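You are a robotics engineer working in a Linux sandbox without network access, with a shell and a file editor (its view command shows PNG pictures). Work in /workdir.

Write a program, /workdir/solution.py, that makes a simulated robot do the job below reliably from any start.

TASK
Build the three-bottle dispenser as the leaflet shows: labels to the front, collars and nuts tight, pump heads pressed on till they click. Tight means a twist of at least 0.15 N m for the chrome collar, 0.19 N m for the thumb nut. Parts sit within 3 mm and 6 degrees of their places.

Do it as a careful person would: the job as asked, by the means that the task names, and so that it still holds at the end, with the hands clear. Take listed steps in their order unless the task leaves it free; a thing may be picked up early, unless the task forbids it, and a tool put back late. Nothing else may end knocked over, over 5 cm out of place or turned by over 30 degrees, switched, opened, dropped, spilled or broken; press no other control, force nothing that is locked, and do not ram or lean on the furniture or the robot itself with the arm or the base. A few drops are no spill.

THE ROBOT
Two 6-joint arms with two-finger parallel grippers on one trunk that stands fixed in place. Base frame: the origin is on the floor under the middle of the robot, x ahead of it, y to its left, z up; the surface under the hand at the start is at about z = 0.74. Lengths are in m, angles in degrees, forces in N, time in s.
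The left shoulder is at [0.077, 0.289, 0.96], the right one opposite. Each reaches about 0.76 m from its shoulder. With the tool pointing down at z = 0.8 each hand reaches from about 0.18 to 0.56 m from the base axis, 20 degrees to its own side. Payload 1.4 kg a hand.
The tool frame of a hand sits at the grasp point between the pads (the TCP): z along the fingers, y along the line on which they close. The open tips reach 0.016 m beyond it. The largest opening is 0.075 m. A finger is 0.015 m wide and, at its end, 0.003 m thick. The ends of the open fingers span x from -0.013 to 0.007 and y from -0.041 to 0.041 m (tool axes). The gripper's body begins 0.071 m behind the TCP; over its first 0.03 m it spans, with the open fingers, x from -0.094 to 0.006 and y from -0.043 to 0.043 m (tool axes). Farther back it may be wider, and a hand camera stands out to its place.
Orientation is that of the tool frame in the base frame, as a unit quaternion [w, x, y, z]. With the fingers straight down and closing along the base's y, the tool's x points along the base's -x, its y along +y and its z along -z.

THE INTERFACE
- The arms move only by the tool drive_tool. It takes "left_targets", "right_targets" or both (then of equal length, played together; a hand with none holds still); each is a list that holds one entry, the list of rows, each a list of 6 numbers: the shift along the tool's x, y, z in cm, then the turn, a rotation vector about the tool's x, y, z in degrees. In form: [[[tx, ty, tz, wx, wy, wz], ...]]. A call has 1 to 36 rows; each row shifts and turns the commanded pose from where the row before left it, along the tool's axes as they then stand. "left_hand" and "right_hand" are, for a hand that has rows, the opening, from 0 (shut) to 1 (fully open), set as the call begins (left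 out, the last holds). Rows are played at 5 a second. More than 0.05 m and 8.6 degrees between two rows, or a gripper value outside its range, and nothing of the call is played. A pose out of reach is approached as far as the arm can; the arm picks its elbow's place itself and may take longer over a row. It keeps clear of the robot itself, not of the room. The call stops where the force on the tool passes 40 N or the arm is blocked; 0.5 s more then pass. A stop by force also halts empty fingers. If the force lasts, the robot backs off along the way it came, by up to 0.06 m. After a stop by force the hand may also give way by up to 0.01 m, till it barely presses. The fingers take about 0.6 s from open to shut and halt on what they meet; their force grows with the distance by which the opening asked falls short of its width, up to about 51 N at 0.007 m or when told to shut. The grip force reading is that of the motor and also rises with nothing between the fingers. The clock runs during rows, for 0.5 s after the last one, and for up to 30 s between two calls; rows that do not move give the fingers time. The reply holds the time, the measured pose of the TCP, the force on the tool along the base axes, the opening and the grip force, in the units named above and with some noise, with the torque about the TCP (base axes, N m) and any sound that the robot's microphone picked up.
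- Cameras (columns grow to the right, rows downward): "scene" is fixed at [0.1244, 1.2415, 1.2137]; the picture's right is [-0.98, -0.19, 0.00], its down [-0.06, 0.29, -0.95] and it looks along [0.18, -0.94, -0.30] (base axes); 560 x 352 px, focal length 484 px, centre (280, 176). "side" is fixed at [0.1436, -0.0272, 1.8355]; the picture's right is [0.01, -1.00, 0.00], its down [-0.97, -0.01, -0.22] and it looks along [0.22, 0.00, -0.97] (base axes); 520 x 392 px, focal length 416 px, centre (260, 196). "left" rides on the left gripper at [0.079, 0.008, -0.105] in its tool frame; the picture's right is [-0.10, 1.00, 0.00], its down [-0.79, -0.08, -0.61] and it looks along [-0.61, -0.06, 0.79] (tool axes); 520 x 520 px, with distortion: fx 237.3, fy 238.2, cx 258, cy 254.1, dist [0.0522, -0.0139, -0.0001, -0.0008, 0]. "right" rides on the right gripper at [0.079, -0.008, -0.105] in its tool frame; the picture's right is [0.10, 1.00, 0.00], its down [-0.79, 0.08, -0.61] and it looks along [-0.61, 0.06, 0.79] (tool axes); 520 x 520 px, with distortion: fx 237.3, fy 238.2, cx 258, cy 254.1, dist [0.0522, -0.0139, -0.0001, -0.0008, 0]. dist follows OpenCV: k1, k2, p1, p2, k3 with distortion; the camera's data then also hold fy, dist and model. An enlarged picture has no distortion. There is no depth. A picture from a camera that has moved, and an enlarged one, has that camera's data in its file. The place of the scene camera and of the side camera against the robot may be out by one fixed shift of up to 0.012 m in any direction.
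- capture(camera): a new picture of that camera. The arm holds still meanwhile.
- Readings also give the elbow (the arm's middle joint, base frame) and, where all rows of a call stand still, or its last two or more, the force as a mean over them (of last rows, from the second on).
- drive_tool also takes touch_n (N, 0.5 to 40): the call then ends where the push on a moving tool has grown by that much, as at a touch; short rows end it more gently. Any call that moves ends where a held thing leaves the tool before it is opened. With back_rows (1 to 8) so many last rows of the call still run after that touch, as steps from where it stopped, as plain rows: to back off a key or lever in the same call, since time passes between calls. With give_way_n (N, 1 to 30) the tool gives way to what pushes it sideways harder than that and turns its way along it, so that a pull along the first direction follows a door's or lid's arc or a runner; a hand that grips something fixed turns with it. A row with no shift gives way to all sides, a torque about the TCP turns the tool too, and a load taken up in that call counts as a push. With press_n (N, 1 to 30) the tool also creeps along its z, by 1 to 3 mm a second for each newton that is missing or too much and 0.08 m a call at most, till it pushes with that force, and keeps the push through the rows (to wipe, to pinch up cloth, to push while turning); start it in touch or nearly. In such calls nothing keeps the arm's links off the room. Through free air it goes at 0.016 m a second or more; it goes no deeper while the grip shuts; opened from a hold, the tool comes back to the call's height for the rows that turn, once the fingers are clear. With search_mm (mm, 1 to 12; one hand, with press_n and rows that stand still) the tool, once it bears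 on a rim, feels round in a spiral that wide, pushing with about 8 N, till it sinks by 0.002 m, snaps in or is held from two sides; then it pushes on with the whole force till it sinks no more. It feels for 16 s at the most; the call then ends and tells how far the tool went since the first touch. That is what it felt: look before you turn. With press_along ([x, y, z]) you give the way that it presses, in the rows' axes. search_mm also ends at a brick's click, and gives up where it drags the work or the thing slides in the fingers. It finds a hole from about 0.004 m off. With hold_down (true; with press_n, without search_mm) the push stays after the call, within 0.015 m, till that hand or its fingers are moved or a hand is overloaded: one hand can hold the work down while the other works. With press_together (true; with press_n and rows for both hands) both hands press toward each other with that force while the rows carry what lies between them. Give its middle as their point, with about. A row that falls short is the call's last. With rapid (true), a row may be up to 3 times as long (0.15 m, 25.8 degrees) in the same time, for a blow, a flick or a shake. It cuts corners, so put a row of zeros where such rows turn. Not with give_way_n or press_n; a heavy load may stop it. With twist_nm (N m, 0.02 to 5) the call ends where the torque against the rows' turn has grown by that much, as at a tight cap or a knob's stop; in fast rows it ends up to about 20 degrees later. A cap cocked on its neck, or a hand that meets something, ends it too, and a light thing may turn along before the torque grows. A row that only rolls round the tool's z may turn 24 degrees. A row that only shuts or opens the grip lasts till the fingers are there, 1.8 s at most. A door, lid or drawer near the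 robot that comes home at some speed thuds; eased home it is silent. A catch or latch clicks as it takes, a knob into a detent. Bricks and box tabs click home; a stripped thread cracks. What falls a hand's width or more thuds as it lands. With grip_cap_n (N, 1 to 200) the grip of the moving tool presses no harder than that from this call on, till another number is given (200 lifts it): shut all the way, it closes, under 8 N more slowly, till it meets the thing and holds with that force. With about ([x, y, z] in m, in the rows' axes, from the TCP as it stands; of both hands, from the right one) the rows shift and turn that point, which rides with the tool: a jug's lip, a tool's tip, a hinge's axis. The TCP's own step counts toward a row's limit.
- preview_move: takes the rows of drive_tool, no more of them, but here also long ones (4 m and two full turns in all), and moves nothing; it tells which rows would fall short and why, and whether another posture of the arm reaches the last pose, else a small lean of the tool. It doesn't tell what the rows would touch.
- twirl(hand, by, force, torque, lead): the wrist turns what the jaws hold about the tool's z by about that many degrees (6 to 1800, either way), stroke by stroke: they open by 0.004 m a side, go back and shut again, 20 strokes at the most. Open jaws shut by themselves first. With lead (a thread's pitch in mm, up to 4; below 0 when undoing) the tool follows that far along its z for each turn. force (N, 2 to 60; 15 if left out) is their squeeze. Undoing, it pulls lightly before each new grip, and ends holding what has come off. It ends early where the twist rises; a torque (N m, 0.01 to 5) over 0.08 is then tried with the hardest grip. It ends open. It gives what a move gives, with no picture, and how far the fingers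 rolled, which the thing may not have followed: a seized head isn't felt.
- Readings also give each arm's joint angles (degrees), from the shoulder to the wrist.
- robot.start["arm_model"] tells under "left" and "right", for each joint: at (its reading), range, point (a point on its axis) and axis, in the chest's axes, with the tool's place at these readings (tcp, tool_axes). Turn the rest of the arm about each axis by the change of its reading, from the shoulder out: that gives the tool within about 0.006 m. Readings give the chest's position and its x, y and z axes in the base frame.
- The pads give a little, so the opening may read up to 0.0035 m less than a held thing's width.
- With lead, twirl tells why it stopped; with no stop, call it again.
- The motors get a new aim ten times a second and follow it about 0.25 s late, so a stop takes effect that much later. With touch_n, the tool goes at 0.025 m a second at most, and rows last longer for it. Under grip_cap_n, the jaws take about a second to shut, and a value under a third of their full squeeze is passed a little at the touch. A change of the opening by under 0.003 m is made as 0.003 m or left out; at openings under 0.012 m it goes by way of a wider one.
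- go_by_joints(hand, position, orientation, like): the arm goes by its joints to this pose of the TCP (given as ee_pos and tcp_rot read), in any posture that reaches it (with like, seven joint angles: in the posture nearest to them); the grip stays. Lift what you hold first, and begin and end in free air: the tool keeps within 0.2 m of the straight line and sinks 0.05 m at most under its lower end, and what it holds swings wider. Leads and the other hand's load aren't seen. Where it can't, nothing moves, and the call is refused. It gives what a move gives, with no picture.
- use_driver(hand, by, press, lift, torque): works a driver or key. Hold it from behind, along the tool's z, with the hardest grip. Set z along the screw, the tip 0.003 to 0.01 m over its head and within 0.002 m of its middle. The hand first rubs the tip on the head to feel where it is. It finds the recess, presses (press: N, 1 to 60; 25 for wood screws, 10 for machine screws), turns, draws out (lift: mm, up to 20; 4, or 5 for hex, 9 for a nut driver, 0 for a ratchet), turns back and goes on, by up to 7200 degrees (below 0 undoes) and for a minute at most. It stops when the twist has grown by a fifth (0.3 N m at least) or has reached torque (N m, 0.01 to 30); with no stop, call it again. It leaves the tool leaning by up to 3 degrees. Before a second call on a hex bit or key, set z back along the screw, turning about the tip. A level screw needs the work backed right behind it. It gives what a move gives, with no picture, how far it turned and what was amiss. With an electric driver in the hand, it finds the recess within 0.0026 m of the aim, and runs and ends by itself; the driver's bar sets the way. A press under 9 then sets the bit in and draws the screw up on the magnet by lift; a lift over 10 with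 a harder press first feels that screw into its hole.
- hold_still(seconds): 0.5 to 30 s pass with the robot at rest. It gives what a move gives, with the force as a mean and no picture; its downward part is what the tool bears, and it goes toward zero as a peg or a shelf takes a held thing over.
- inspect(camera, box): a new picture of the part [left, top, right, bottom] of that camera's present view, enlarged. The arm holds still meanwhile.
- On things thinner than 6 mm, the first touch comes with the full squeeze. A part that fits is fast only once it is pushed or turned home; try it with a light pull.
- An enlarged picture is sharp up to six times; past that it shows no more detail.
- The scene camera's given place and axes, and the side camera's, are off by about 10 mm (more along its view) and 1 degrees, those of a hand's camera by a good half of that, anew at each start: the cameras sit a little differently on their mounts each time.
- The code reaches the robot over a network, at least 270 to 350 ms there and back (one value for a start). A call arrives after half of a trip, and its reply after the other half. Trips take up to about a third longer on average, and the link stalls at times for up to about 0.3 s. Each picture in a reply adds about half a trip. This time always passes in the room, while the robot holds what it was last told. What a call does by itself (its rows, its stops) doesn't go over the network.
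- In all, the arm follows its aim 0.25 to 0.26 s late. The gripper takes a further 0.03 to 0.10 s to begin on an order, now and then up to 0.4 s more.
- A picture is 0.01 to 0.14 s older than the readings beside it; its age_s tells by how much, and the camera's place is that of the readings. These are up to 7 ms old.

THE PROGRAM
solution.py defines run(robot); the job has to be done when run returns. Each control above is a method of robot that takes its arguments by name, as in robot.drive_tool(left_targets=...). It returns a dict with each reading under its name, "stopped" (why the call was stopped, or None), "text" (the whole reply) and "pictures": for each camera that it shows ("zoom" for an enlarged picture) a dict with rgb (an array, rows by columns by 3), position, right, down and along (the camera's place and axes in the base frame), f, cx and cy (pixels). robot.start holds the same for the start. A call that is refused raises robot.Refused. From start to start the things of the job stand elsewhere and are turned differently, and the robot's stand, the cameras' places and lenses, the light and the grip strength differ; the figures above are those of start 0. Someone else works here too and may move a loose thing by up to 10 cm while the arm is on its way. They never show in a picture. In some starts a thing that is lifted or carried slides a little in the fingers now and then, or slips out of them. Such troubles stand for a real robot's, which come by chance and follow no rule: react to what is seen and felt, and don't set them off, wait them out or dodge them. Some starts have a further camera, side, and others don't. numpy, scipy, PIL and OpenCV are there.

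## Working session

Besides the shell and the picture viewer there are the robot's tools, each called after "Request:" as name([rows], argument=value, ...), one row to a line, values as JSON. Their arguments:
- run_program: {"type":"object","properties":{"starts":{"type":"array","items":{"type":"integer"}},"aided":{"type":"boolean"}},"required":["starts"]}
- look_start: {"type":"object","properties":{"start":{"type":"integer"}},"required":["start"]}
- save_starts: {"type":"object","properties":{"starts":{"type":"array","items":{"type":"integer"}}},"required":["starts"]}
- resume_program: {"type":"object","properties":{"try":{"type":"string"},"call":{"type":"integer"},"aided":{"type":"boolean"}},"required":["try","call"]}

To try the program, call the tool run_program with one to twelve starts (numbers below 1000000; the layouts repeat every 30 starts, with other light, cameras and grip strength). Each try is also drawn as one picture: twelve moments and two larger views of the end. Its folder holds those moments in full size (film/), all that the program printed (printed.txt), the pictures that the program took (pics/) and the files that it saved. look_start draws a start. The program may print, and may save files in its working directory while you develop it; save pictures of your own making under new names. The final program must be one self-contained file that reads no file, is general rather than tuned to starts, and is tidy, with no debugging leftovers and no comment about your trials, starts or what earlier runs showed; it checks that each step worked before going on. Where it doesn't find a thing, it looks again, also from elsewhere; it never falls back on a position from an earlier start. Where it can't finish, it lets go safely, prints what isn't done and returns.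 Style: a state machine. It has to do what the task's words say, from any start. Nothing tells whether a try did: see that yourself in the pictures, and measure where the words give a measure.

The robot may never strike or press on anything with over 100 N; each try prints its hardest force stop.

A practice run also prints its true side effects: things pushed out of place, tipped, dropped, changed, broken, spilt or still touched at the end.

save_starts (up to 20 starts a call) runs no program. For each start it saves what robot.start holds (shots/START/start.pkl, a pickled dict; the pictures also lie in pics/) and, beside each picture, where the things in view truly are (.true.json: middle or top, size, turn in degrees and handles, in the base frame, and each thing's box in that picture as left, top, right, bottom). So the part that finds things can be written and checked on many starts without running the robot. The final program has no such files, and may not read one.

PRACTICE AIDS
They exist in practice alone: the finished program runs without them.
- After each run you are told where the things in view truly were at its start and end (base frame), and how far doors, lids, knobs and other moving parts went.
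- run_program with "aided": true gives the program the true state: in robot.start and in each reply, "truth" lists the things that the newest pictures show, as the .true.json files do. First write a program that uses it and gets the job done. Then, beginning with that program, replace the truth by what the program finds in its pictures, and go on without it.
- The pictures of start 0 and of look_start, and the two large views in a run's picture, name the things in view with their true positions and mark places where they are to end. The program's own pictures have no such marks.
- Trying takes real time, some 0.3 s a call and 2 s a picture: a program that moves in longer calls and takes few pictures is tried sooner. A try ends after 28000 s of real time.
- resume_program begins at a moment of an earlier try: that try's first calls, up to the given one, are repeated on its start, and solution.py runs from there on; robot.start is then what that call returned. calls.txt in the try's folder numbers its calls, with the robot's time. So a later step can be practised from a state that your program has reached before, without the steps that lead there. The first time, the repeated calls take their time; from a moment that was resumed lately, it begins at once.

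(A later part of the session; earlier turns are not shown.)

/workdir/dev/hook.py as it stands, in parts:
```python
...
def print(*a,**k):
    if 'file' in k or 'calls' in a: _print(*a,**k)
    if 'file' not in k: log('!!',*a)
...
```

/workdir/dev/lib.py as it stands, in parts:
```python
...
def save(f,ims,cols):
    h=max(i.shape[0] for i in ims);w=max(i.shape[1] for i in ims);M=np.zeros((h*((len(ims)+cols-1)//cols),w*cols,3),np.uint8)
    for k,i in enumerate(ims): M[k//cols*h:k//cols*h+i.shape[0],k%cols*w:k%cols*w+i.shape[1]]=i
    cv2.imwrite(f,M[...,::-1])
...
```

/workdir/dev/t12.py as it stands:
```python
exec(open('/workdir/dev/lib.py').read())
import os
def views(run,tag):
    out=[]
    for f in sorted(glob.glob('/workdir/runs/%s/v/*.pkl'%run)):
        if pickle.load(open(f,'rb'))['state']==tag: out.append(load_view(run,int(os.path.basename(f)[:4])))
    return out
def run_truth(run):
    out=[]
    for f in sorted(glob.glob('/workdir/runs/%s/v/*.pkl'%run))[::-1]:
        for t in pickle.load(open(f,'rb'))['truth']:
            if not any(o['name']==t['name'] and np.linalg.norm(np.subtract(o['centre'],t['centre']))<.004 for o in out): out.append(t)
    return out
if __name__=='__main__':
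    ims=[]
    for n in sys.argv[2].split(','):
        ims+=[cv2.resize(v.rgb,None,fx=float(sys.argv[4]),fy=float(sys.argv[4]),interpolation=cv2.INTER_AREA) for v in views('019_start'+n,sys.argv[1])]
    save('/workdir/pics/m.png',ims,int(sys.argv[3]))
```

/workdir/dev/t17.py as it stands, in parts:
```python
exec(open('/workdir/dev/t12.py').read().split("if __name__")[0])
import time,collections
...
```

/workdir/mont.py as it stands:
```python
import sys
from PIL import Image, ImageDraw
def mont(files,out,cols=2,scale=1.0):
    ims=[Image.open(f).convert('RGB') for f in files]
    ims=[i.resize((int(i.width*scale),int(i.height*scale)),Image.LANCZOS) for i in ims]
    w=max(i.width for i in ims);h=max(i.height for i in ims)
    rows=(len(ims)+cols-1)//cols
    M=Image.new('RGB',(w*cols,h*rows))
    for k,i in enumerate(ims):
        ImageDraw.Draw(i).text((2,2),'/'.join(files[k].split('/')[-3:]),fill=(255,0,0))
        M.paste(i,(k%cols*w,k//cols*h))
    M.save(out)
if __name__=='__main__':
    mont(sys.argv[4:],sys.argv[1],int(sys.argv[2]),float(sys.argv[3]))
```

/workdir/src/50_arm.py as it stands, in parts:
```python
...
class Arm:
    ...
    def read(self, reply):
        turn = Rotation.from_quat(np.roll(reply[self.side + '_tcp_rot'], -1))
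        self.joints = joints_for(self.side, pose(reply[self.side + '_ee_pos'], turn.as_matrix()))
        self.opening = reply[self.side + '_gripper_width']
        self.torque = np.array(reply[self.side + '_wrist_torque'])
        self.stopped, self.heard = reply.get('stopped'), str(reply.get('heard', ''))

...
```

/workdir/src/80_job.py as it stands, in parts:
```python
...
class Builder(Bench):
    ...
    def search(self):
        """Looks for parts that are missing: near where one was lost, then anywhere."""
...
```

View /workdir/pics/m.png

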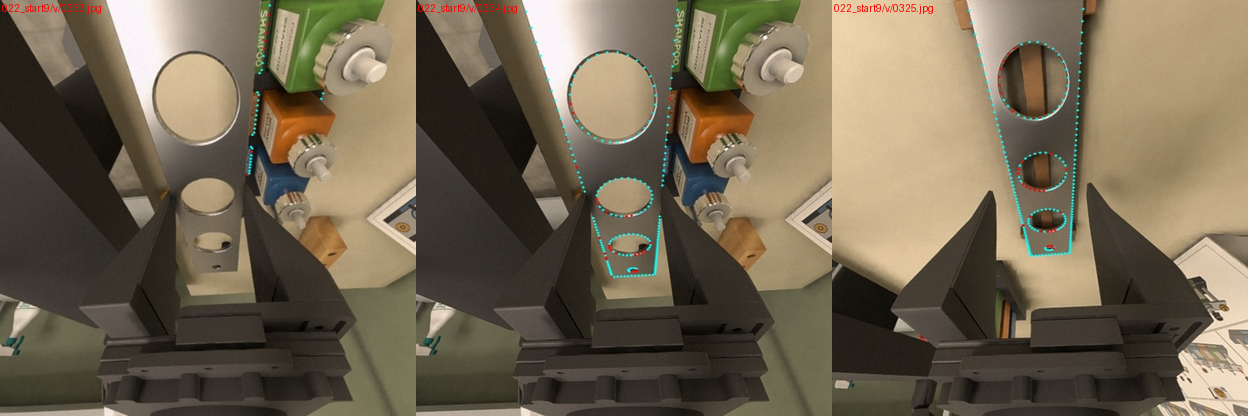

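```bash
cd /workdir && for s in 6 8 10 11 12; do echo "--- $s"; grep -B3 -E "SLIP" runs/022_start$s/dev.log | grep -E "SLIP|left the" | cut -c1-210; grep LANDED runs/022_start$s/dev.log | cut -c1-200; done; cat > dev/t18.py <<'E'
exec(open('/workdir/dev/t12.py').read().split("if __name__")[0])
ims=[]
for n in (6,8,10,11,12):
    vs=views('022_start%d'%n,'dropped')
    for v in vs[::3]:
        im=v.rgb.copy();cv2.putText(im,'%d:%d'%(n,v.n),(5,20),0,.7,(255,0,0),2);ims.append(cv2.resize(im,(400,400),interpolation=cv2.INTER_AREA))
save('/workdir/pics/m.png',ims,4)
E
python3 dev/t18.py
```

```text
--- 6
!! SLIP at [-28. 353. 168.] from [-132.  407.    1.]
!! SLIP at [-113.  204.  127.] from [-156.  234.   -1.]
!! SLIP at [ 32.  12. 149.] from [ 130. -251.    5.]
!! LANDED ('square body wash bottle', [0.475, 0.399, 0.778], [0.756, 0.8], 'tilt', 90, 'moved 150')
!! LANDED ('square hand soap bottle', [0.303, 0.167, 0.762], [0.74, 0.784], 'tilt', 90, 'moved 71')
!! LANDED ('white pump', [0.389, -0.043, 0.767], [0.735, 0.798], 'tilt', 111, 'moved 65')
--- 8
!! SLIP at [-67. 485. 142.] from [-126.  447.    1.]
!! LANDED ('square body wash bottle', [0.316, 0.468, 0.762], [0.74, 0.784], 'tilt', 90, 'moved 106')
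--- 10
!! SLIP at [-81.   0. 140.] from [110. 296.  13.]
!! LANDED ('locking plate', [0.407, 0.004, 0.742], [0.74, 0.744], 'tilt', 180, 'moved 15')
--- 11
!! SLIP at [116. 296.  55.] from [114. 300.  12.]
!! LANDED ('locking plate', [0.589, 0.341, 0.754], [0.752, 0.756], 'tilt', 0, 'moved 24')
--- 12
!! SLIP at [   7. -364.  116.] from [  -8. -362.    0.]
!! LANDED ('pump head', [0.506, -0.277, 0.75], [0.74, 0.761], 'tilt', 180, 'moved 86')
```

View /workdir/pics/m.png

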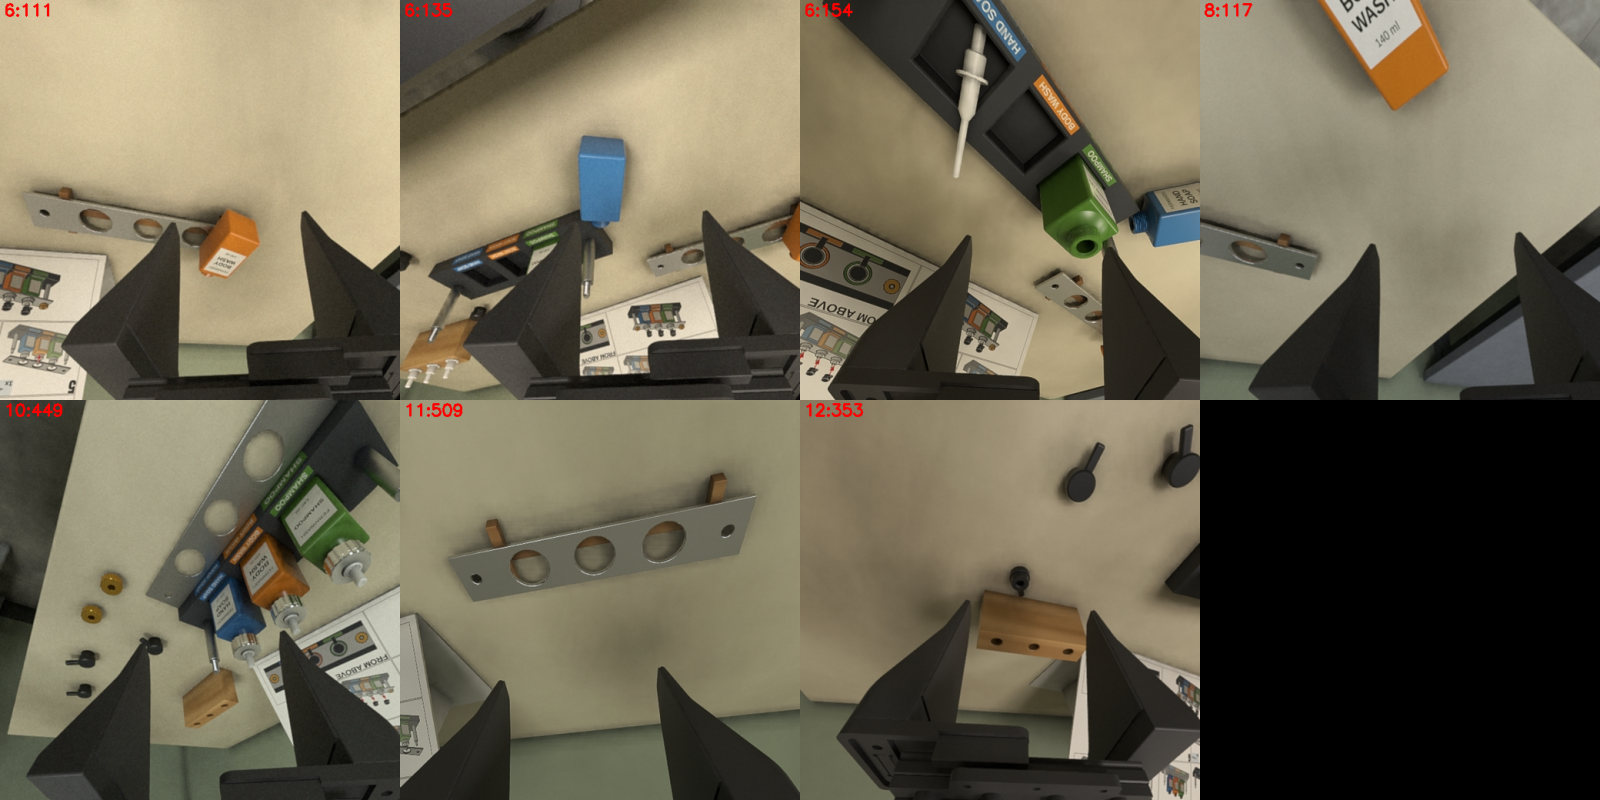

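```bash
cd /workdir && cat > dev/t19.py <<'E'
import sys,re,numpy as np,collections
S=collections.defaultdict(list)
for run in sys.argv[1:]:
    cur=None
    for l in open('/workdir/runs/%s/dev.log'%run):
        if l.startswith('=='):
            w=l.split()
            if w[1]=='align': cur=[];S[w[5]].append(cur)
            else: cur=None
        elif cur is not None and l.startswith(' #'):
            v=np.array(re.search(r'\[(.*?)\]',l).group(1).split(),float);cur.append(np.linalg.norm(v[:3]))
for k,v in S.items():
    print(k,len(v),'iters',np.bincount([len(c) for c in v],minlength=6),[ (round(float(np.median([c[i] for c in v if len(c)>i] or [0])),1)) for i in range(5)])
E
python3 dev/t19.py 021_start5 022_start{6,7,8,9,10,11,12,13}; grep -B14 "collar does not go down" runs/022_start11/dev.log | cut -c1-170; grep -B7 "fingers missed" runs/022_start13/dev.log | cut -c1-170
```

```text
bottle 24 iters [2 5 5 3 4 5] [5.8, 3.1, 2.1, 2.0, 1.5]
pump 23 iters [2 3 4 2 4 8] [3.8, 2.5, 2.6, 2.7, 2.2]
collar 24 iters [6 4 5 3 3 3] [3.4, 2.3, 2.3, 1.5, 2.7]
plate 81 iters [54 12  6  4  0  5] [4.0, 1.7, 2.4, 1.6, 1.9]
nut 10 iters [0 5 3 0 1 1] [4.2, 1.6, 1.8, 1.0, 1.9]
head 14 iters [0 4 2 2 2 4] [3.5, 2.0, 2.0, 2.5, 2.3]
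  v284 collar q0.99 n78 sh0.71 d [ 0.1  0.  -0.  -0.1  0.   0. ] at [  5.6 -60.7 104.1] tilt0.6 yaw45.6 vs truth [-5.6 10.7 -0.9] yaw 0 (tilt 0)
 #285 625s r n5 [0. 0. 0.] press=8 search=4 F [-2.8 -1.3  8.6] T [0.01, 0.06, -0.02] w31.2 f53  {'the right tool went since the first touch': [0.0001, -0.0009, -0.0012]} 
 #286 628s r n10 [0. 0. 0.] press=4 F [-0.5  1.9  4.9] T [0.0, 0.06, -0.03] w31.2 f54   
  v287 collar q0.93 n67 sh0.65 d [ 0.3  0.3 -0.1 -3.4  3.2  0.2] at [  7.7 -65.2 103. ] tilt2.1 yaw45.9 vs truth [-3.4  7.3 -0. ] yaw 0 (tilt 2)
 #288 646s r n5 [0. 0. 0.] press=8 search=4 F [-2.8 -0.1  8.8] T [0.07, 0.11, -0.02] w31.2 f54  {'the right tool went since the first touch': [0.0011, -0.002, 0.0003]} 
 #289 649s r n10 [0. 0. 0.] press=4 F [-0.9  2.3  5.4] T [0.11, 0.05, -0.03] w31.2 f53   
  v290 collar q0.96 n73 sh0.68 d [-0.1  0.   0.1 -0.8  1.  -0. ] at [  7.7 -68.2 103.1] tilt2.7 yaw46.4 vs truth [-3.3  7.3  0.1] yaw 0 (tilt 3)
 #291 666s r n5 [0. 0. 0.] press=8 search=4 F [-2.9  1.1  8.7] T [0.19, 0.07, -0.01] w31.2 f53  {'the right tool went since the first touch': [0.0015, -0.0035, 0.0009]} 
 #292 669s r n10 [0. 0. 0.] press=4 F [-1.2  2.9  5.2] T [0.17, 0.03, 0.01] w31.2 f53   
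  v293 collar q0.95 n80 sh0.76 d [ 0.2  0.1 -0.  -0.1  0.1  0. ] at [  8.6 -73.  103.9] tilt2.5 yaw46.9 vs truth [-3.3  6.5 -0.1] yaw 0 (tilt 3)
 #294 687s r n5 [0. 0. 0.] press=8 search=4 F [-2.8  2.3  8.6] T [0.2, 0.03, 0.02] w31.2 f53  {'the right tool went since the first touch': [0.0015, -0.0059, 0.0013]} 
 #295 690s r n11 [0. 0. 0.] press=4 F [-0.8  2.4  5.7] T [0.18, -0.01, 0.01] w31.2 f53   
  v296 collar q0.90 n86 sh0.86 d [-0.1  0.   0.   0.   0.1 -0. ] at [  9.1 -80.8 105.9] tilt2.2 yaw47.0 vs truth [-2.7  7.6 -1.1] yaw 0 (tilt 3)
 #297 705s r n5 [0. 0. 0.] press=8 search=4 F [-1.6  2.1  8.5] T [0.15, 0.06, 0.02] w31.2 f54  {'the right tool went since the first touch': [-0.0026, 0.0085, -0.003]} 
!! insert: the collar does not go down
== approach @178 408s real474 pump 0 right pitch/roll [30.  0.] az75 seat cost3.1
 #179 417s r n28 [ 228.4 -240.1  -64. ] open=0.373 F [ 0.1 -0.2  0.8] T [-0.01, 0.01, -0.02] w28.3 f0   
  v180 pump q0.95 n71 sh0.37 d [-0.7  1.6 -1.8  0.   0.   0. ] at [ 129.4 -251.5    3.4] tilt0.0 yaw0.0 vs truth [15.1 -4.2 -2.6] yaw 0 (tilt 0)
== grip @180 417s real479 pump 0
 #181 421s r n11 [12.8 -0.9 24.6]  F [-0.4 -0.   0.7] T [-0.03, 0.03, 0.02] w28.3 f0   
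  v182 pump q0.86 n60 sh0.34 d [ 0.1 -0.1  0.3  0.   0.   0. ] at [ 129.5 -251.7    3.7] tilt0.0 yaw0.0 vs truth [15.2 -4.4 -2.3] yaw 0 (tilt 0)
 #183 423s r n5 [0. 0. 0.] grip=200 open=0 F [ 0.3 -0.1  0.7] T [0.0, 0.01, -0.03] w19.9 f59   
!! grip: the fingers missed the pump
--
 #324 797s l n26 [-100.4 -266.4  150.5] open=0.531 F [-0.5  0.   0.8] T [0.08, 0.01, 0.01] w40.1 f0   
  v325 nut q0.99 n80 sh1.00 d [-0.2  0.1  0.2  0.   0.   0. ] at [-135.4 -212.2    0.5] tilt0.0 yaw0.0 vs truth [15.  -2.   0.5] yaw 0 (tilt 0)
== grip @325 797s real991 nut 116
 #326 801s l n11 [ 4.6 -0.5 28. ]  F [-0.4  1.   0.8] T [0.0, 0.03, 0.01] w40.1 f0   
  v327 nut q0.05 n4 sh1.00 d [-0.5  0.3 -0.1  0.   0.   0. ] at [-135.8 -211.9    0.4] tilt0.0 yaw0.0 
 #328 805s l n11 [-2.   0.5 -0.9]  F [-0.4  0.5  0.7] T [0.04, 0.0, 0.05] w40.1 f0   
 #329 807s l n5 [0. 0. 0.] grip=200 open=0 F [-1.2  2.1  0.6] T [-0.01, 0.01, -0.01] w0.0 f46   
!! grip: the fingers missed the nut
```

```bash
cd /workdir && cat > dev/t20.py <<'E'
import sys,glob,pickle,numpy as np
for run in sys.argv[1:]:
    known=[];first=True
    for f in sorted(glob.glob('/workdir/runs/%s/v/*.pkl'%run)):
        d=pickle.load(open(f,'rb'))
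        for t in d['truth']:
            c=np.array(t['centre'])
            if t['foot_top_z'][0]<.753 and not any(n==t['name'] and np.linalg.norm(c-o)<.012 for n,o in known):
                known.append((t['name'],c))
                if d['state'] not in('find_stand','calibrate','survey','verify','insert','check_stand','dropped','grip','lift'): print(run,f[-8:-4],d['state'],t['name'],c,t['tilt'])
E
python3 dev/t20.py 021_start5 022_start{6,7,8,9,10,11,12,13} | cut -c1-120; grep -B4 "is not where it was" runs/022_start{8,12}/dev.log | grep -v stand | grep -E "approach" | cut -c1-150
```

```text
022_start6 0163 approach dispenser leaflet [0.673 0.042 0.873] 0
022_start8 0210 approach chrome collar [ 0.543 -0.16   0.747] 0
022_start9 0161 approach dispenser leaflet [0.73  0.043 0.873] 0
022_start12 0146 approach dispenser leaflet [0.722 0.045 0.873] 0
022_start12 0361 approach pump head [ 0.434 -0.172  0.75 ] 0
runs/022_start8/dev.log-== approach @208 472s real526 collar 62 right pitch/roll [36.  0.] az0 seat cost3.9
runs/022_start8/dev.log:!! approach: the collar is not where it was
runs/022_start12/dev.log-== approach @292 713s real899 nut 116 left pitch/roll [8. 0.] az15 seat cost1.9
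runs/022_start12/dev.log:!! approach: the nut is not where it was
runs/022_start12/dev.log-== approach @358 866s real1089 head 0 right pitch/roll [16.  0.] az30 seat cost0.9
runs/022_start12/dev.log:!! approach: the head is not where it was
```

```bash
cd /workdir && awk '/== approach @2[5-7].* collar -62/{f=1} f' runs/022_start11/dev.log | head -42 | cut -c1-175; echo; grep -A12 "== approach @292" runs/022_start12/dev.log | cut -c1-175; python3 mont.py pics/m.png 4 0.75 runs/022_start13/v/0182.jpg runs/022_start13/v/0325.jpg runs/022_start13/v/0327.jpg runs/022_start11/v/0284.jpg
```

```text
== approach @270 574s real708 collar -62 right pitch/roll [42.  0.] az0 seat cost4.5
 #271 582s r n28 [ 116.1 -361.    33.3] open=0.608 F [ 0.5 -0.1  0.9] T [0.01, 0.01, 0.04] w45.2 f0   
  v272 collar q0.99 n110 sh1.00 d [-2.1  1.7 -0.8  0.   0.   0. ] at [  76.9 -340.5   -0.6] tilt0.0 yaw0.0 vs truth [-1.1 11.2 -0.6] yaw 0 (tilt 0)
== grip @272 582s real714 collar -62
 #273 585s r n12 [15.1 -0.6 15.9]  F [-0.5 -0.2  1. ] T [-0.05, 0.04, 0.02] w45.2 f0   
  v274 collar q0.96 n107 sh1.00 d [ 0.6 -0.6 -0.3  0.   0.   0. ] at [  77.5 -341.2   -1. ] tilt0.0 yaw0.0 vs truth [-0.4 10.6 -1. ] yaw 0 (tilt 0)
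 #275 588s r n5 [0. 0. 0.] grip=200 open=0 F [-0.5 -0.1  0.9] T [0.01, 0.04, 0.0] w31.2 f53   
== lift @275 588s real720 collar -62
 #276 590s r n6 [-17.4   1.  -18.3]  F [ 0.1 -0.2 -1. ] T [-0.01, -0.03, 0.02] w31.2 f53   
  v277 collar q0.98 n93 sh0.86 d [ 0.4  0.1  0.3 -0.2 -0.   0.1] at [  79.  -340.3   22.3] tilt0.6 yaw0.0 vs truth [ 0.  10.5  0.3] yaw 0 (tilt 0)
== bring @277 590s real723 collar -62
 #278 597s r n25 [-82.3 294.3 -66.8]  F [-0.4 -0.8  0.9] T [0.01, 0.05, 0.02] w31.2 f52   
== align @278 597s real733 collar -62
  v279 STAND q0.67 n184 sh0.59 d [-0.8 -0.6 -0.6 -0.1  0.1  0. ] at [-0.8 -0.6 -0.6] tilt0.1 yaw1.1 
  v280 collar q0.94 n90 sh0.86 d [-0.1 -0.1  0.  -0.  -0.   0. ] at [  1.9 -63.4 141.5] tilt0.3 yaw45.8 vs truth [-4.2 10.9 -0.5] yaw 0 (tilt 0)
  v280 pump q0.95 n89 sh0.46 d [ 2.2 -0.8 -0.2  0.   0.   0. ] at [  2.2 -62.8  35.8] tilt0.0 yaw1.1 vs truth [-4.9 11.5 -0.2] yaw 0 (tilt 0)
== insert @280 597s real735 collar -62
 #281 604s r n24 [0. 0. 0.] press=4 F [-0.7 -0.9  3. ] T [-0.04, 0.01, 0.02] w31.2 f53   
  v282 collar q0.99 n78 sh0.71 d [-0.  -0.   0.  -0.4  0.4 -0. ] at [  5.7 -60.6 104.2] tilt0.7 yaw45.7 vs truth [-5.4 10.8 -0.8] yaw 0 (tilt 1)
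 #283 607s r n11 [0. 0. 0.] press=4 F [-1.  -1.1  5.2] T [-0.02, 0.11, -0.01] w31.2 f54   
  v284 collar q0.99 n78 sh0.71 d [ 0.1  0.  -0.  -0.1  0.   0. ] at [  5.6 -60.7 104.1] tilt0.6 yaw45.6 vs truth [-5.6 10.7 -0.9] yaw 0 (tilt 0)
 #285 625s r n5 [0. 0. 0.] press=8 search=4 F [-2.8 -1.3  8.6] T [0.01, 0.06, -0.02] w31.2 f53  {'the right tool went since the first touch': [0.0001, -0.0009, -0.0012]} 
 #286 628s r n10 [0. 0. 0.] press=4 F [-0.5  1.9  4.9] T [0.0, 0.06, -0.03] w31.2 f54   
  v287 collar q0.93 n67 sh0.65 d [ 0.3  0.3 -0.1 -3.4  3.2  0.2] at [  7.7 -65.2 103. ] tilt2.1 yaw45.9 vs truth [-3.4  7.3 -0. ] yaw 0 (tilt 2)
 #288 646s r n5 [0. 0. 0.] press=8 search=4 F [-2.8 -0.1  8.8] T [0.07, 0.11, -0.02] w31.2 f54  {'the right tool went since the first touch': [0.0011, -0.002, 0.0003]} 
 #289 649s r n10 [0. 0. 0.] press=4 F [-0.9  2.3  5.4] T [0.11, 0.05, -0.03] w31.2 f53   
  v290 collar q0.96 n73 sh0.68 d [-0.1  0.   0.1 -0.8  1.  -0. ] at [  7.7 -68.2 103.1] tilt2.7 yaw46.4 vs truth [-3.3  7.3  0.1] yaw 0 (tilt 3)
 #291 666s r n5 [0. 0. 0.] press=8 search=4 F [-2.9  1.1  8.7] T [0.19, 0.07, -0.01] w31.2 f53  {'the right tool went since the first touch': [0.0015, -0.0035, 0.0009]} 
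 #292 669s r n10 [0. 0. 0.] press=4 F [-1.2  2.9  5.2] T [0.17, 0.03, 0.01] w31.2 f53   
  v293 collar q0.95 n80 sh0.76 d [ 0.2  0.1 -0.  -0.1  0.1  0. ] at [  8.6 -73.  103.9] tilt2.5 yaw46.9 vs truth [-3.3  6.5 -0.1] yaw 0 (tilt 3)
 #294 687s r n5 [0. 0. 0.] press=8 search=4 F [-2.8  2.3  8.6] T [0.2, 0.03, 0.02] w31.2 f53  {'the right tool went since the first touch': [0.0015, -0.0059, 0.0013]} 
 #295 690s r n11 [0. 0. 0.] press=4 F [-0.8  2.4  5.7] T [0.18, -0.01, 0.01] w31.2 f53   
  v296 collar q0.90 n86 sh0.86 d [-0.1  0.   0.   0.   0.1 -0. ] at [  9.1 -80.8 105.9] tilt2.2 yaw47.0 vs truth [-2.7  7.6 -1.1] yaw 0 (tilt 3)
 #297 705s r n5 [0. 0. 0.] press=8 search=4 F [-1.6  2.1  8.5] T [0.15, 0.06, 0.02] w31.2 f54  {'the right tool went since the first touch': [-0.0026, 0.0085, -0.003]} 
!! insert: the collar does not go down
== recover @297 705s real1036 collar -62
 #298 707s r n6 [-32.4   3.  -26.6]  F [ 0.6  1.9 -0.5] T [0.13, -0.02, 0.02] w31.2 f53   
== bring @298 707s real1042 collar -62
 #299 711s r n17 [ 44.   73.1 -38.4]  F [-0.2  0.2  0.8] T [-0.01, 0.01, 0.01] w31.2 f53   
  v300 STAND q0.78 n294 sh0.81 d [-0.  -0.6 -0.5 -0.   0.1  0. ] at [-0.  -0.6 -0.5] tilt0.1 yaw1.1 
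  v301 collar q0.96 n92 sh0.86 d [ 0.1 -0.  -0.   0.1 -0.1 -0. ] at [-93.4 -81.2 122.6] tilt7.5 yaw44.6 vs truth [-5.1  9.4  2.6] yaw 0 (tilt 8)
 #302 717s r n18 [-64.4 -54.8  33.5]  F [-0.  -0.3  1.1] T [-0.04, 0.03, 0.03] w31.2 f53   

== approach @292 713s real899 nut 116 left pitch/roll [8. 0.] az15 seat cost1.9
 #293 723s l n27 [139.8 309.4 128.7] open=0.531 F [-0.1 -0.5  1. ] T [0.0, 0.02, 0.03] w40.0 f0   
  v294 nut q0.00 n0 sh1.00 d [0. 0. 0. 0. 0. 0.] at [-64.3 364.3   0.4] tilt0.0 yaw0.0 
!! approach: the nut is not where it was
== recover @294 723s real905 nut 116
 #295 725s l n2 [0. 0. 0.] grip=200 open=0.477 F [-0.8 -0.2  0.8] T [-0.01, 0.0, 0.02] w36.0 f0   
 #296 727s l n6 [ -3.4  -0.2 -38.7]  F [ 0.4 -0.3 -1.1] T [0.0, 0.0, 0.0] w36.0 f0   
== check_stand @296 727s real907 nut 116
 #297 732s l n18 [ -84.9 -218.  -135.5] open=1 F [ 1.7 -0.7  0.5] T [0.05, 0.02, 0.01] w75.0 f0   
  v298 STAND q0.67 n233 sh0.74 d [-0.2  0.8  0.2  0.1  0.  -0. ] at [-0.2  0.8  0.2] tilt0.1 yaw-0.5 
== search @298 732s real911 nut 116
== choose @298 732s real911 nut 116
== approach @298 732s real913 nut 116 left pitch/roll [8. 0.] az-90 seat cost2.2
```

View /workdir/pics/m.png

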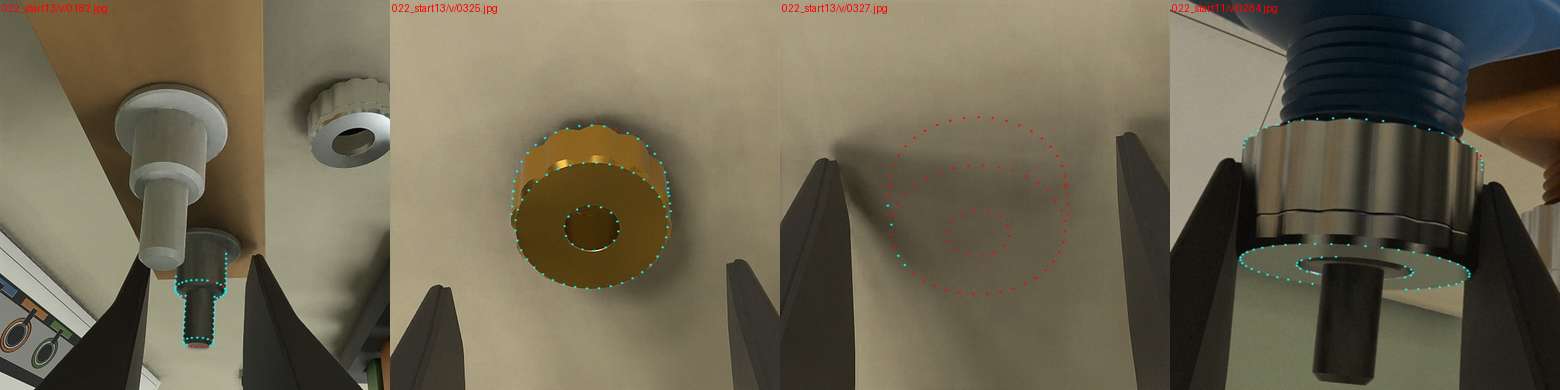

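```bash
cd /workdir && cat > dev/t21.py <<'E'
import sys,re,numpy as np,collections
np.set_printoptions(precision=1,suppress=True,linewidth=200)
num=lambda s:np.array(s.split(),float)
n=0
for run in sys.argv[1:]:
    cur=None;arm=''
    for l in open('/workdir/runs/%s/dev.log'%run):
        if l.startswith('=='):
            w=l.split()
            if w[1]=='approach': arm=w[7][0]+' '+''.join(w[9:12])
            if w[1]=='insert' and cur is not None: cur.append('|');continue
            if cur and len(cur)>3 and kind!='plate' and 'STOP' not in arm: print(run[-2:],kind,arm[:14],' '.join(cur))
            cur=None
            if w[1]=='align': cur=[];kind=w[5];al=float(w[6])
        elif cur is not None and l.startswith('  v') and l.split()[1]==kind:
            v=num(re.search(r'at \[(.*?)\]',l).group(1));cur.append('(%.1f,%.1f)'%(v[0],v[1]-al))
E
python3 dev/t21.py 021_start5 022_start{6,7,9,11} | cut -c1-150
```

```text
t5 bottle l [8.0.]az0 (-2.2,2.0) (0.2,-0.6) | (-0.3,-0.4)
t5 bottle l [16.0.]az-15 (-3.4,-1.3) (-0.7,1.5) (2.2,-0.3) (-1.1,1.6) (-1.7,0.8) | (0.3,-1.0)
t5 pump r [36.0.]az45 (3.4,0.4) (-1.8,-3.8) (1.5,-1.3) (1.8,-0.7) (-1.2,-2.5) | (2.4,5.3)
t5 pump r [30.0.]az60 (-3.6,-0.6) (0.2,-0.5) | (8.1,2.1)
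t5 pump r [23.0.]az45 (0.3,0.0) (2.2,-0.8) (2.3,0.4) (-1.4,0.0) (-1.1,-4.4) | (5.7,3.5) (7.3,4.5)
t5 collar l [30.0.]az-45 (3.7,2.0) (2.8,0.8) (0.1,1.1) (-0.0,-0.2) (1.5,0.6) | (1.2,0.3)
t5 collar r [23.0.]az15 (-0.2,-1.0) (0.9,-0.5) | (1.9,0.9) (1.8,0.9) (2.4,-2.1)
t5 collar r [36.0.]az0 (2.7,0.1) (3.3,-1.5) (3.4,-3.1) (-1.1,0.3) (2.4,-1.6) | (2.8,-0.5)
t5 nut l [8.0.]az-60 (3.8,-0.3) (0.5,-0.3) | (-0.7,-0.7)
t5 nut r [16.0.]az15 (1.1,0.7) (0.4,-1.4) (-1.4,0.0) (0.9,-0.2) (0.1,0.0) | (-0.2,-0.6)
t5 head r [30.0.]az30 (4.5,-4.5) (0.5,-1.1) (2.4,2.6) (-2.9,-2.2) (1.4,-0.4) | (-0.7,-0.6)
t5 head r [30.0.]az0 (-2.4,0.8) (-0.7,-2.6) (1.1,-0.6) | (4.0,-0.3) (5.8,-0.0) (5.1,0.8) (-1.5,-1.7)
t5 head r [8.0.]az150 (-123.4,13.3) (-124.0,12.1) (-124.0,13.8) (-125.9,12.8) (-124.4,11.5) | (-127.6,13.7)
t6 bottle l [0.0.]az-120 (-1.4,0.5) (-0.8,0.3) (0.2,0.7) | (-0.6,1.6)
t7 bottle l [16.0.]az-45 (-2.5,-0.8) (2.0,0.9) (1.5,-1.1) (-0.2,1.0) (-1.3,0.3) | (-0.5,-0.3)
t7 bottle l [16.0.]az-10 (0.3,-1.5) (0.1,0.0) | (-0.5,-0.9)
t7 bottle l [23.0.]az-45 (1.4,-2.3) (-1.3,0.5) (0.0,1.2) (2.1,-1.8) (-0.6,0.1) | (-0.1,-0.5)
t7 pump r [36.0.]az45 (2.1,-1.4) (-1.6,0.0) | (6.8,2.2)
t7 pump r [30.0.]az0 (0.9,0.6) (-0.7,-1.4) (1.3,1.1) (0.7,-0.1) | (1.9,0.6)
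t7 pump r [30.0.]az45 (-2.7,-1.2) (0.0,-0.9) (0.4,0.3) (0.0,0.9) (-0.2,-1.0) | (9.0,-1.1)
t7 collar r [30.0.]az-60 (2.3,-0.8) (0.7,2.0) (0.3,0.3) (1.3,2.4) (0.9,0.9) | (1.1,1.2)
t7 collar r [23.0.]az0 (1.4,-1.5) (2.0,2.1) (4.0,1.5) (1.7,0.8) | (1.1,0.3)
t7 nut l [23.0.]az-60 (1.1,-0.3) (1.3,0.3) (-0.6,0.3) | (-0.6,-0.8)
t7 nut r [16.0.]az-75 (1.4,-1.6) (0.7,0.4) | (-0.6,-0.9)
t7 head l [16.0.]az-30 (1.2,-0.5) (0.6,-0.3) (-0.5,-1.0) (0.1,-1.5) (-1.4,0.8) | (-0.3,0.6)
t7 head r [23.0.]az30 (1.6,-1.5) (0.5,-0.8) | (1.0,-0.7)
t7 head r [16.0.]az30 (0.1,-2.0) (1.5,-1.7) (2.0,-0.5) (0.1,-1.5) (1.6,0.5) | (1.2,-1.5)
t9 bottle l [0.0.]az60 (3.4,1.1) (-0.0,1.7) (2.7,-0.7) (-1.1,-0.2) (1.1,-0.2) | (0.2,-1.0)
t9 bottle l [0.0.]az-120 (-1.9,-1.6) (1.6,1.2) (-0.9,1.0) (0.3,0.2) | (-0.2,1.8)
t9 pump r [36.0.]az60 (2.9,-2.8) (-2.0,-0.9) (2.2,-2.2) (1.9,3.3) (0.9,-1.1) | (2.3,4.7)
t9 pump r [23.0.]az75 (0.3,-2.4) (-1.1,1.3) (-2.5,1.0) (-0.1,1.3) (-0.5,-0.2) | (0.9,1.1)
t9 pump r [16.0.]az90 (-0.2,-0.8) (1.8,-0.3) (-2.0,0.4) (0.1,-0.3) (-0.5,0.5) | (1.0,1.6) (0.1,1.5)
t9 collar l [23.0.]az-45 (1.2,0.9) (3.4,-2.0) (0.8,1.1) (1.5,-1.9) (2.1,-0.6) | (-0.1,-1.0)
t9 collar r [23.0.]az-45 (2.6,-2.6) (0.4,-0.2) (1.6,1.7) (-0.7,0.4) | (-0.6,0.4)
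t9 collar r [8.0.]az90 (-0.7,0.6) | (0.0,1.5) (0.0,0.1)
11 bottle l [16.0.]az-15 (-1.9,1.4) (0.0,-0.9) (0.3,-0.1) | (0.7,0.6)
11 bottle l [16.0.]az-30 (-4.6,1.4) (1.8,-2.2) (-0.8,1.1) (-0.5,0.4) | (-0.0,-0.5)
11 bottle l [23.0.]az15 (-4.0,-0.4) (-0.4,1.2) (1.7,-0.5) (-1.9,2.5) (-0.0,-0.2) | (0.7,-0.4)
11 pump r [36.0.]az45 (1.1,-2.0) (-1.7,-1.3) (1.0,0.3) (-0.6,-0.2) (1.5,1.1) | (3.1,1.1)
11 pump r [30.0.]az0 (2.9,0.8) (1.3,0.6) (0.0,0.9) (-3.5,-1.7) (0.5,0.1) | (6.9,1.2)
11 pump r [30.0.]az45 (-1.0,0.7) (-0.4,0.0) (-1.7,-1.2) (1.3,0.4) (0.2,0.7) | (4.4,-1.9)
11 collar r [42.0.]az0 (1.9,-1.4) | (5.7,1.4) (5.6,1.3) (7.7,-3.2) (7.7,-6.2) (8.6,-11.0) (9.1,-18.8)
11 collar r [42.0.]az0 (3.0,-2.1) (-1.8,-1.1) (-0.1,1.5) (0.0,0.3) | (1.6,1.6)
```

```bash
cd /workdir && for s in 7 11; do grep -B2 -A9 "== insert .* pump" runs/022_start$s/dev.log | grep -vE "^== (release|verify|choose|approach)|STAND|grip=|n[5-7] " | cut -c1-165; done
```

```text
  v178 pump q0.91 n154 sh0.82 d [ 0.7  0.2 -0.5 -0.5  1.4  0.1] at [ -1.6  62.  109.1] tilt1.3 yaw-29.3 vs truth [ -4.1 -25.7  -0.9] yaw 0 (tilt 0)
  v178 bottle q0.75 n73 sh0.35 d [-0.8  0.1 -0.2  0.   0.  -0.2] at [-0.8 62.1  5.8] tilt0.0 yaw0.5 vs truth [ -7.3 -26.6  -0.2] yaw 1 (tilt 0)
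== insert @178 400s real460 pump 62
 #179 410s r n36 [0. 0. 0.] press=4 F [0.2 0.2 1.1] T [-0.05, 0.04, -0.03] w12.5 f51   
  v180 pump q0.88 n53 sh0.29 d [-0.3 -0.2  0.2  0.8 -3.2  0. ] at [ 6.8 64.2 34.2] tilt2.8 yaw-29.6 vs truth [  0.3 -25.5  -1.8] yaw 0 (tilt 1)
  v184 pump q0.90 n104 sh0.56 d [ 1.2  1.   0.1 -0.   0.   0. ] at [ 0.4 63.1 36.1] tilt0.0 yaw-29.2 vs truth [ -6.1 -26.6   0.1] yaw 0 (tilt 0)
--
  v203 pump q0.86 n144 sh0.81 d [ 0.1  0.  -0.1  0.   0.1 -0. ] at [  0.7  -0.1 108.3] tilt0.3 yaw15.9 vs truth [ -5.  -26.9   0.3] yaw 0 (tilt 0)
  v203 bottle q0.74 n73 sh0.35 d [ 0.2  0.1 -0.1  0.   0.   0.4] at [0.2 0.1 5.9] tilt0.0 yaw1.1 vs truth [ -4.5 -26.6  -0.1] yaw 1 (tilt 0)
== insert @203 450s real523 pump 0
 #204 459s r n35 [0. 0. 0.] press=4 F [-0.6 -0.5  2.4] T [-0.01, 0.11, 0.06] w12.5 f51   
  v205 pump q0.86 n65 sh0.37 d [ 0.1  0.  -0.1  0.2  0.4 -0.2] at [ 1.9  0.6 35. ] tilt0.3 yaw15.6 vs truth [ -4.8 -27.1  -1. ] yaw 0 (tilt 0)
  v209 pump q0.94 n107 sh0.56 d [1.3 1.  0.1 0.1 0.  0. ] at [ 1.5  1.1 36.1] tilt0.1 yaw15.8 vs truth [ -5.2 -26.6   0.1] yaw 0 (tilt 0)
--
  v232 bottle q0.71 n59 sh0.36 d [ 0.6 -0.  -0.   0.   0.   0.3] at [  0.6 -62.    6. ] tilt0.0 yaw1.1 vs truth [ -4.2 -26.7  -0. ] yaw 1 (tilt 0)
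 #233 510s r n8 [-1.6  0.6 -0.5]  F [ 0.5 -0.1  0.3] T [0.0, 0.01, 0.01] w12.5 f51   
== insert @233 510s real599 pump -62
 #234 518s r n35 [0. 0. 0.] press=4 F [-0.4 -0.4  2.2] T [0.02, 0.04, 0.01] w12.5 f52   
  v235 pump q0.90 n65 sh0.35 d [ 0.9  0.  -0.4  0.2 -3.  -0.1] at [  9.  -63.1  35.4] tilt3.4 yaw-44.5 vs truth [  2.2 -27.7  -0.6] yaw 0 (tilt 0)
  v239 pump q0.94 n108 sh0.56 d [ 1.6 -0.8 -0.2 -0.  -0.2  0. ] at [  2.2 -62.9  35.8] tilt0.2 yaw-44.2 vs truth [ -3.6 -26.6  -0.2] yaw 0 (tilt 0)
  v173 bottle q0.67 n64 sh0.42 d [ 0.  -0.8 -0.1  0.   0.  -0.1] at [ 0.  61.2  5.9] tilt0.0 yaw0.9 vs truth [-8.4 10.5 -0.1] yaw 1 (tilt 0)
 #174 376s r n8 [3.5 0.3 2.3]  F [1.6 1.1 0.6] T [-0.02, 0.03, 0.03] w12.8 f53   
== insert @174 376s real446 pump 62
 #175 384s r n35 [0. 0. 0.] press=4 F [0.1 0.  1.7] T [-0.03, 0.05, -0.01] w12.8 f53   
  v176 pump q0.77 n47 sh0.29 d [-1.  -1.2  0.2  0.1 -0.4  0.1] at [ 3.1 63.1 34.1] tilt1.4 yaw1.0 vs truth [-5.3 12.4 -1.9] yaw 0 (tilt 3)
  v180 pump q0.90 n103 sh0.56 d [ 0.3  1.1  0.3  0.1 -0.   0. ] at [ 0.3 62.3 36.3] tilt0.1 yaw1.1 vs truth [-7.1 11.6  0.3] yaw 0 (tilt 0)
--
  v202 bottle q0.76 n74 sh0.35 d [-0.1 -0.8 -0.1  0.   0.   0. ] at [-0.1 -0.8  5.9] tilt0.0 yaw1.1 vs truth [-7.4 10.5 -0.1] yaw 1 (tilt 0)
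 #203 432s r n8 [-0.4  0.3 -1.1]  F [1.5 1.6 0.4] T [-0.02, 0.04, 0.04] w12.8 f53   
== insert @203 432s real514 pump 0
 #204 440s r n36 [0. 0. 0.] press=4 F [0.4 0.3 0.7] T [-0.02, 0.04, 0.0] w12.8 f53   
  v205 pump q0.91 n67 sh0.36 d [-0.9 -0.3  0.4  0.8 -2.6 -0.1] at [ 6.9  1.2 35.7] tilt3.4 yaw15.6 vs truth [ 0.7 12.6 -2.3] yaw 0 (tilt 2)
  v209 pump q0.93 n106 sh0.56 d [ 0.9  0.6 -0.1  0.  -0.   0. ] at [ 0.8 -0.2 35.9] tilt0.0 yaw16.1 vs truth [-5.4 11.1 -0.1] yaw 0 (tilt 0)
--
  v232 bottle q0.72 n60 sh0.36 d [-0.4 -0.7 -0.2  0.   0.   0.1] at [ -0.4 -62.7   5.8] tilt0.0 yaw1.2 vs truth [-6.5 10.6 -0.2] yaw 1 (tilt 0)
 #233 489s r n8 [-0.5 -1.1 -0.8]  F [-0.1  0.1  0.8] T [-0.01, 0.03, 0.03] w12.8 f53   
== insert @233 489s real586 pump -62
 #234 497s r n35 [0. 0. 0.] press=4 F [-0.6 -0.4  2.4] T [-0.11, 0.16, 0.03] w12.8 f54   
  v235 pump q0.84 n51 sh0.30 d [ 0.5 -0.2 -0.  -0.7 -0.9  0.6] at [  4.4 -63.9  34. ] tilt1.4 yaw-43.7 vs truth [-1.7  9.5 -2. ] yaw 0 (tilt 0)
  v239 pump q0.93 n106 sh0.56 d [ 2.4 -0.3  0.1 -0.   0.1  0. ] at [  2.  -63.   36.1] tilt0.1 yaw-43.9 vs truth [-5.1 11.3  0.1] yaw 0 (tilt 0)
```

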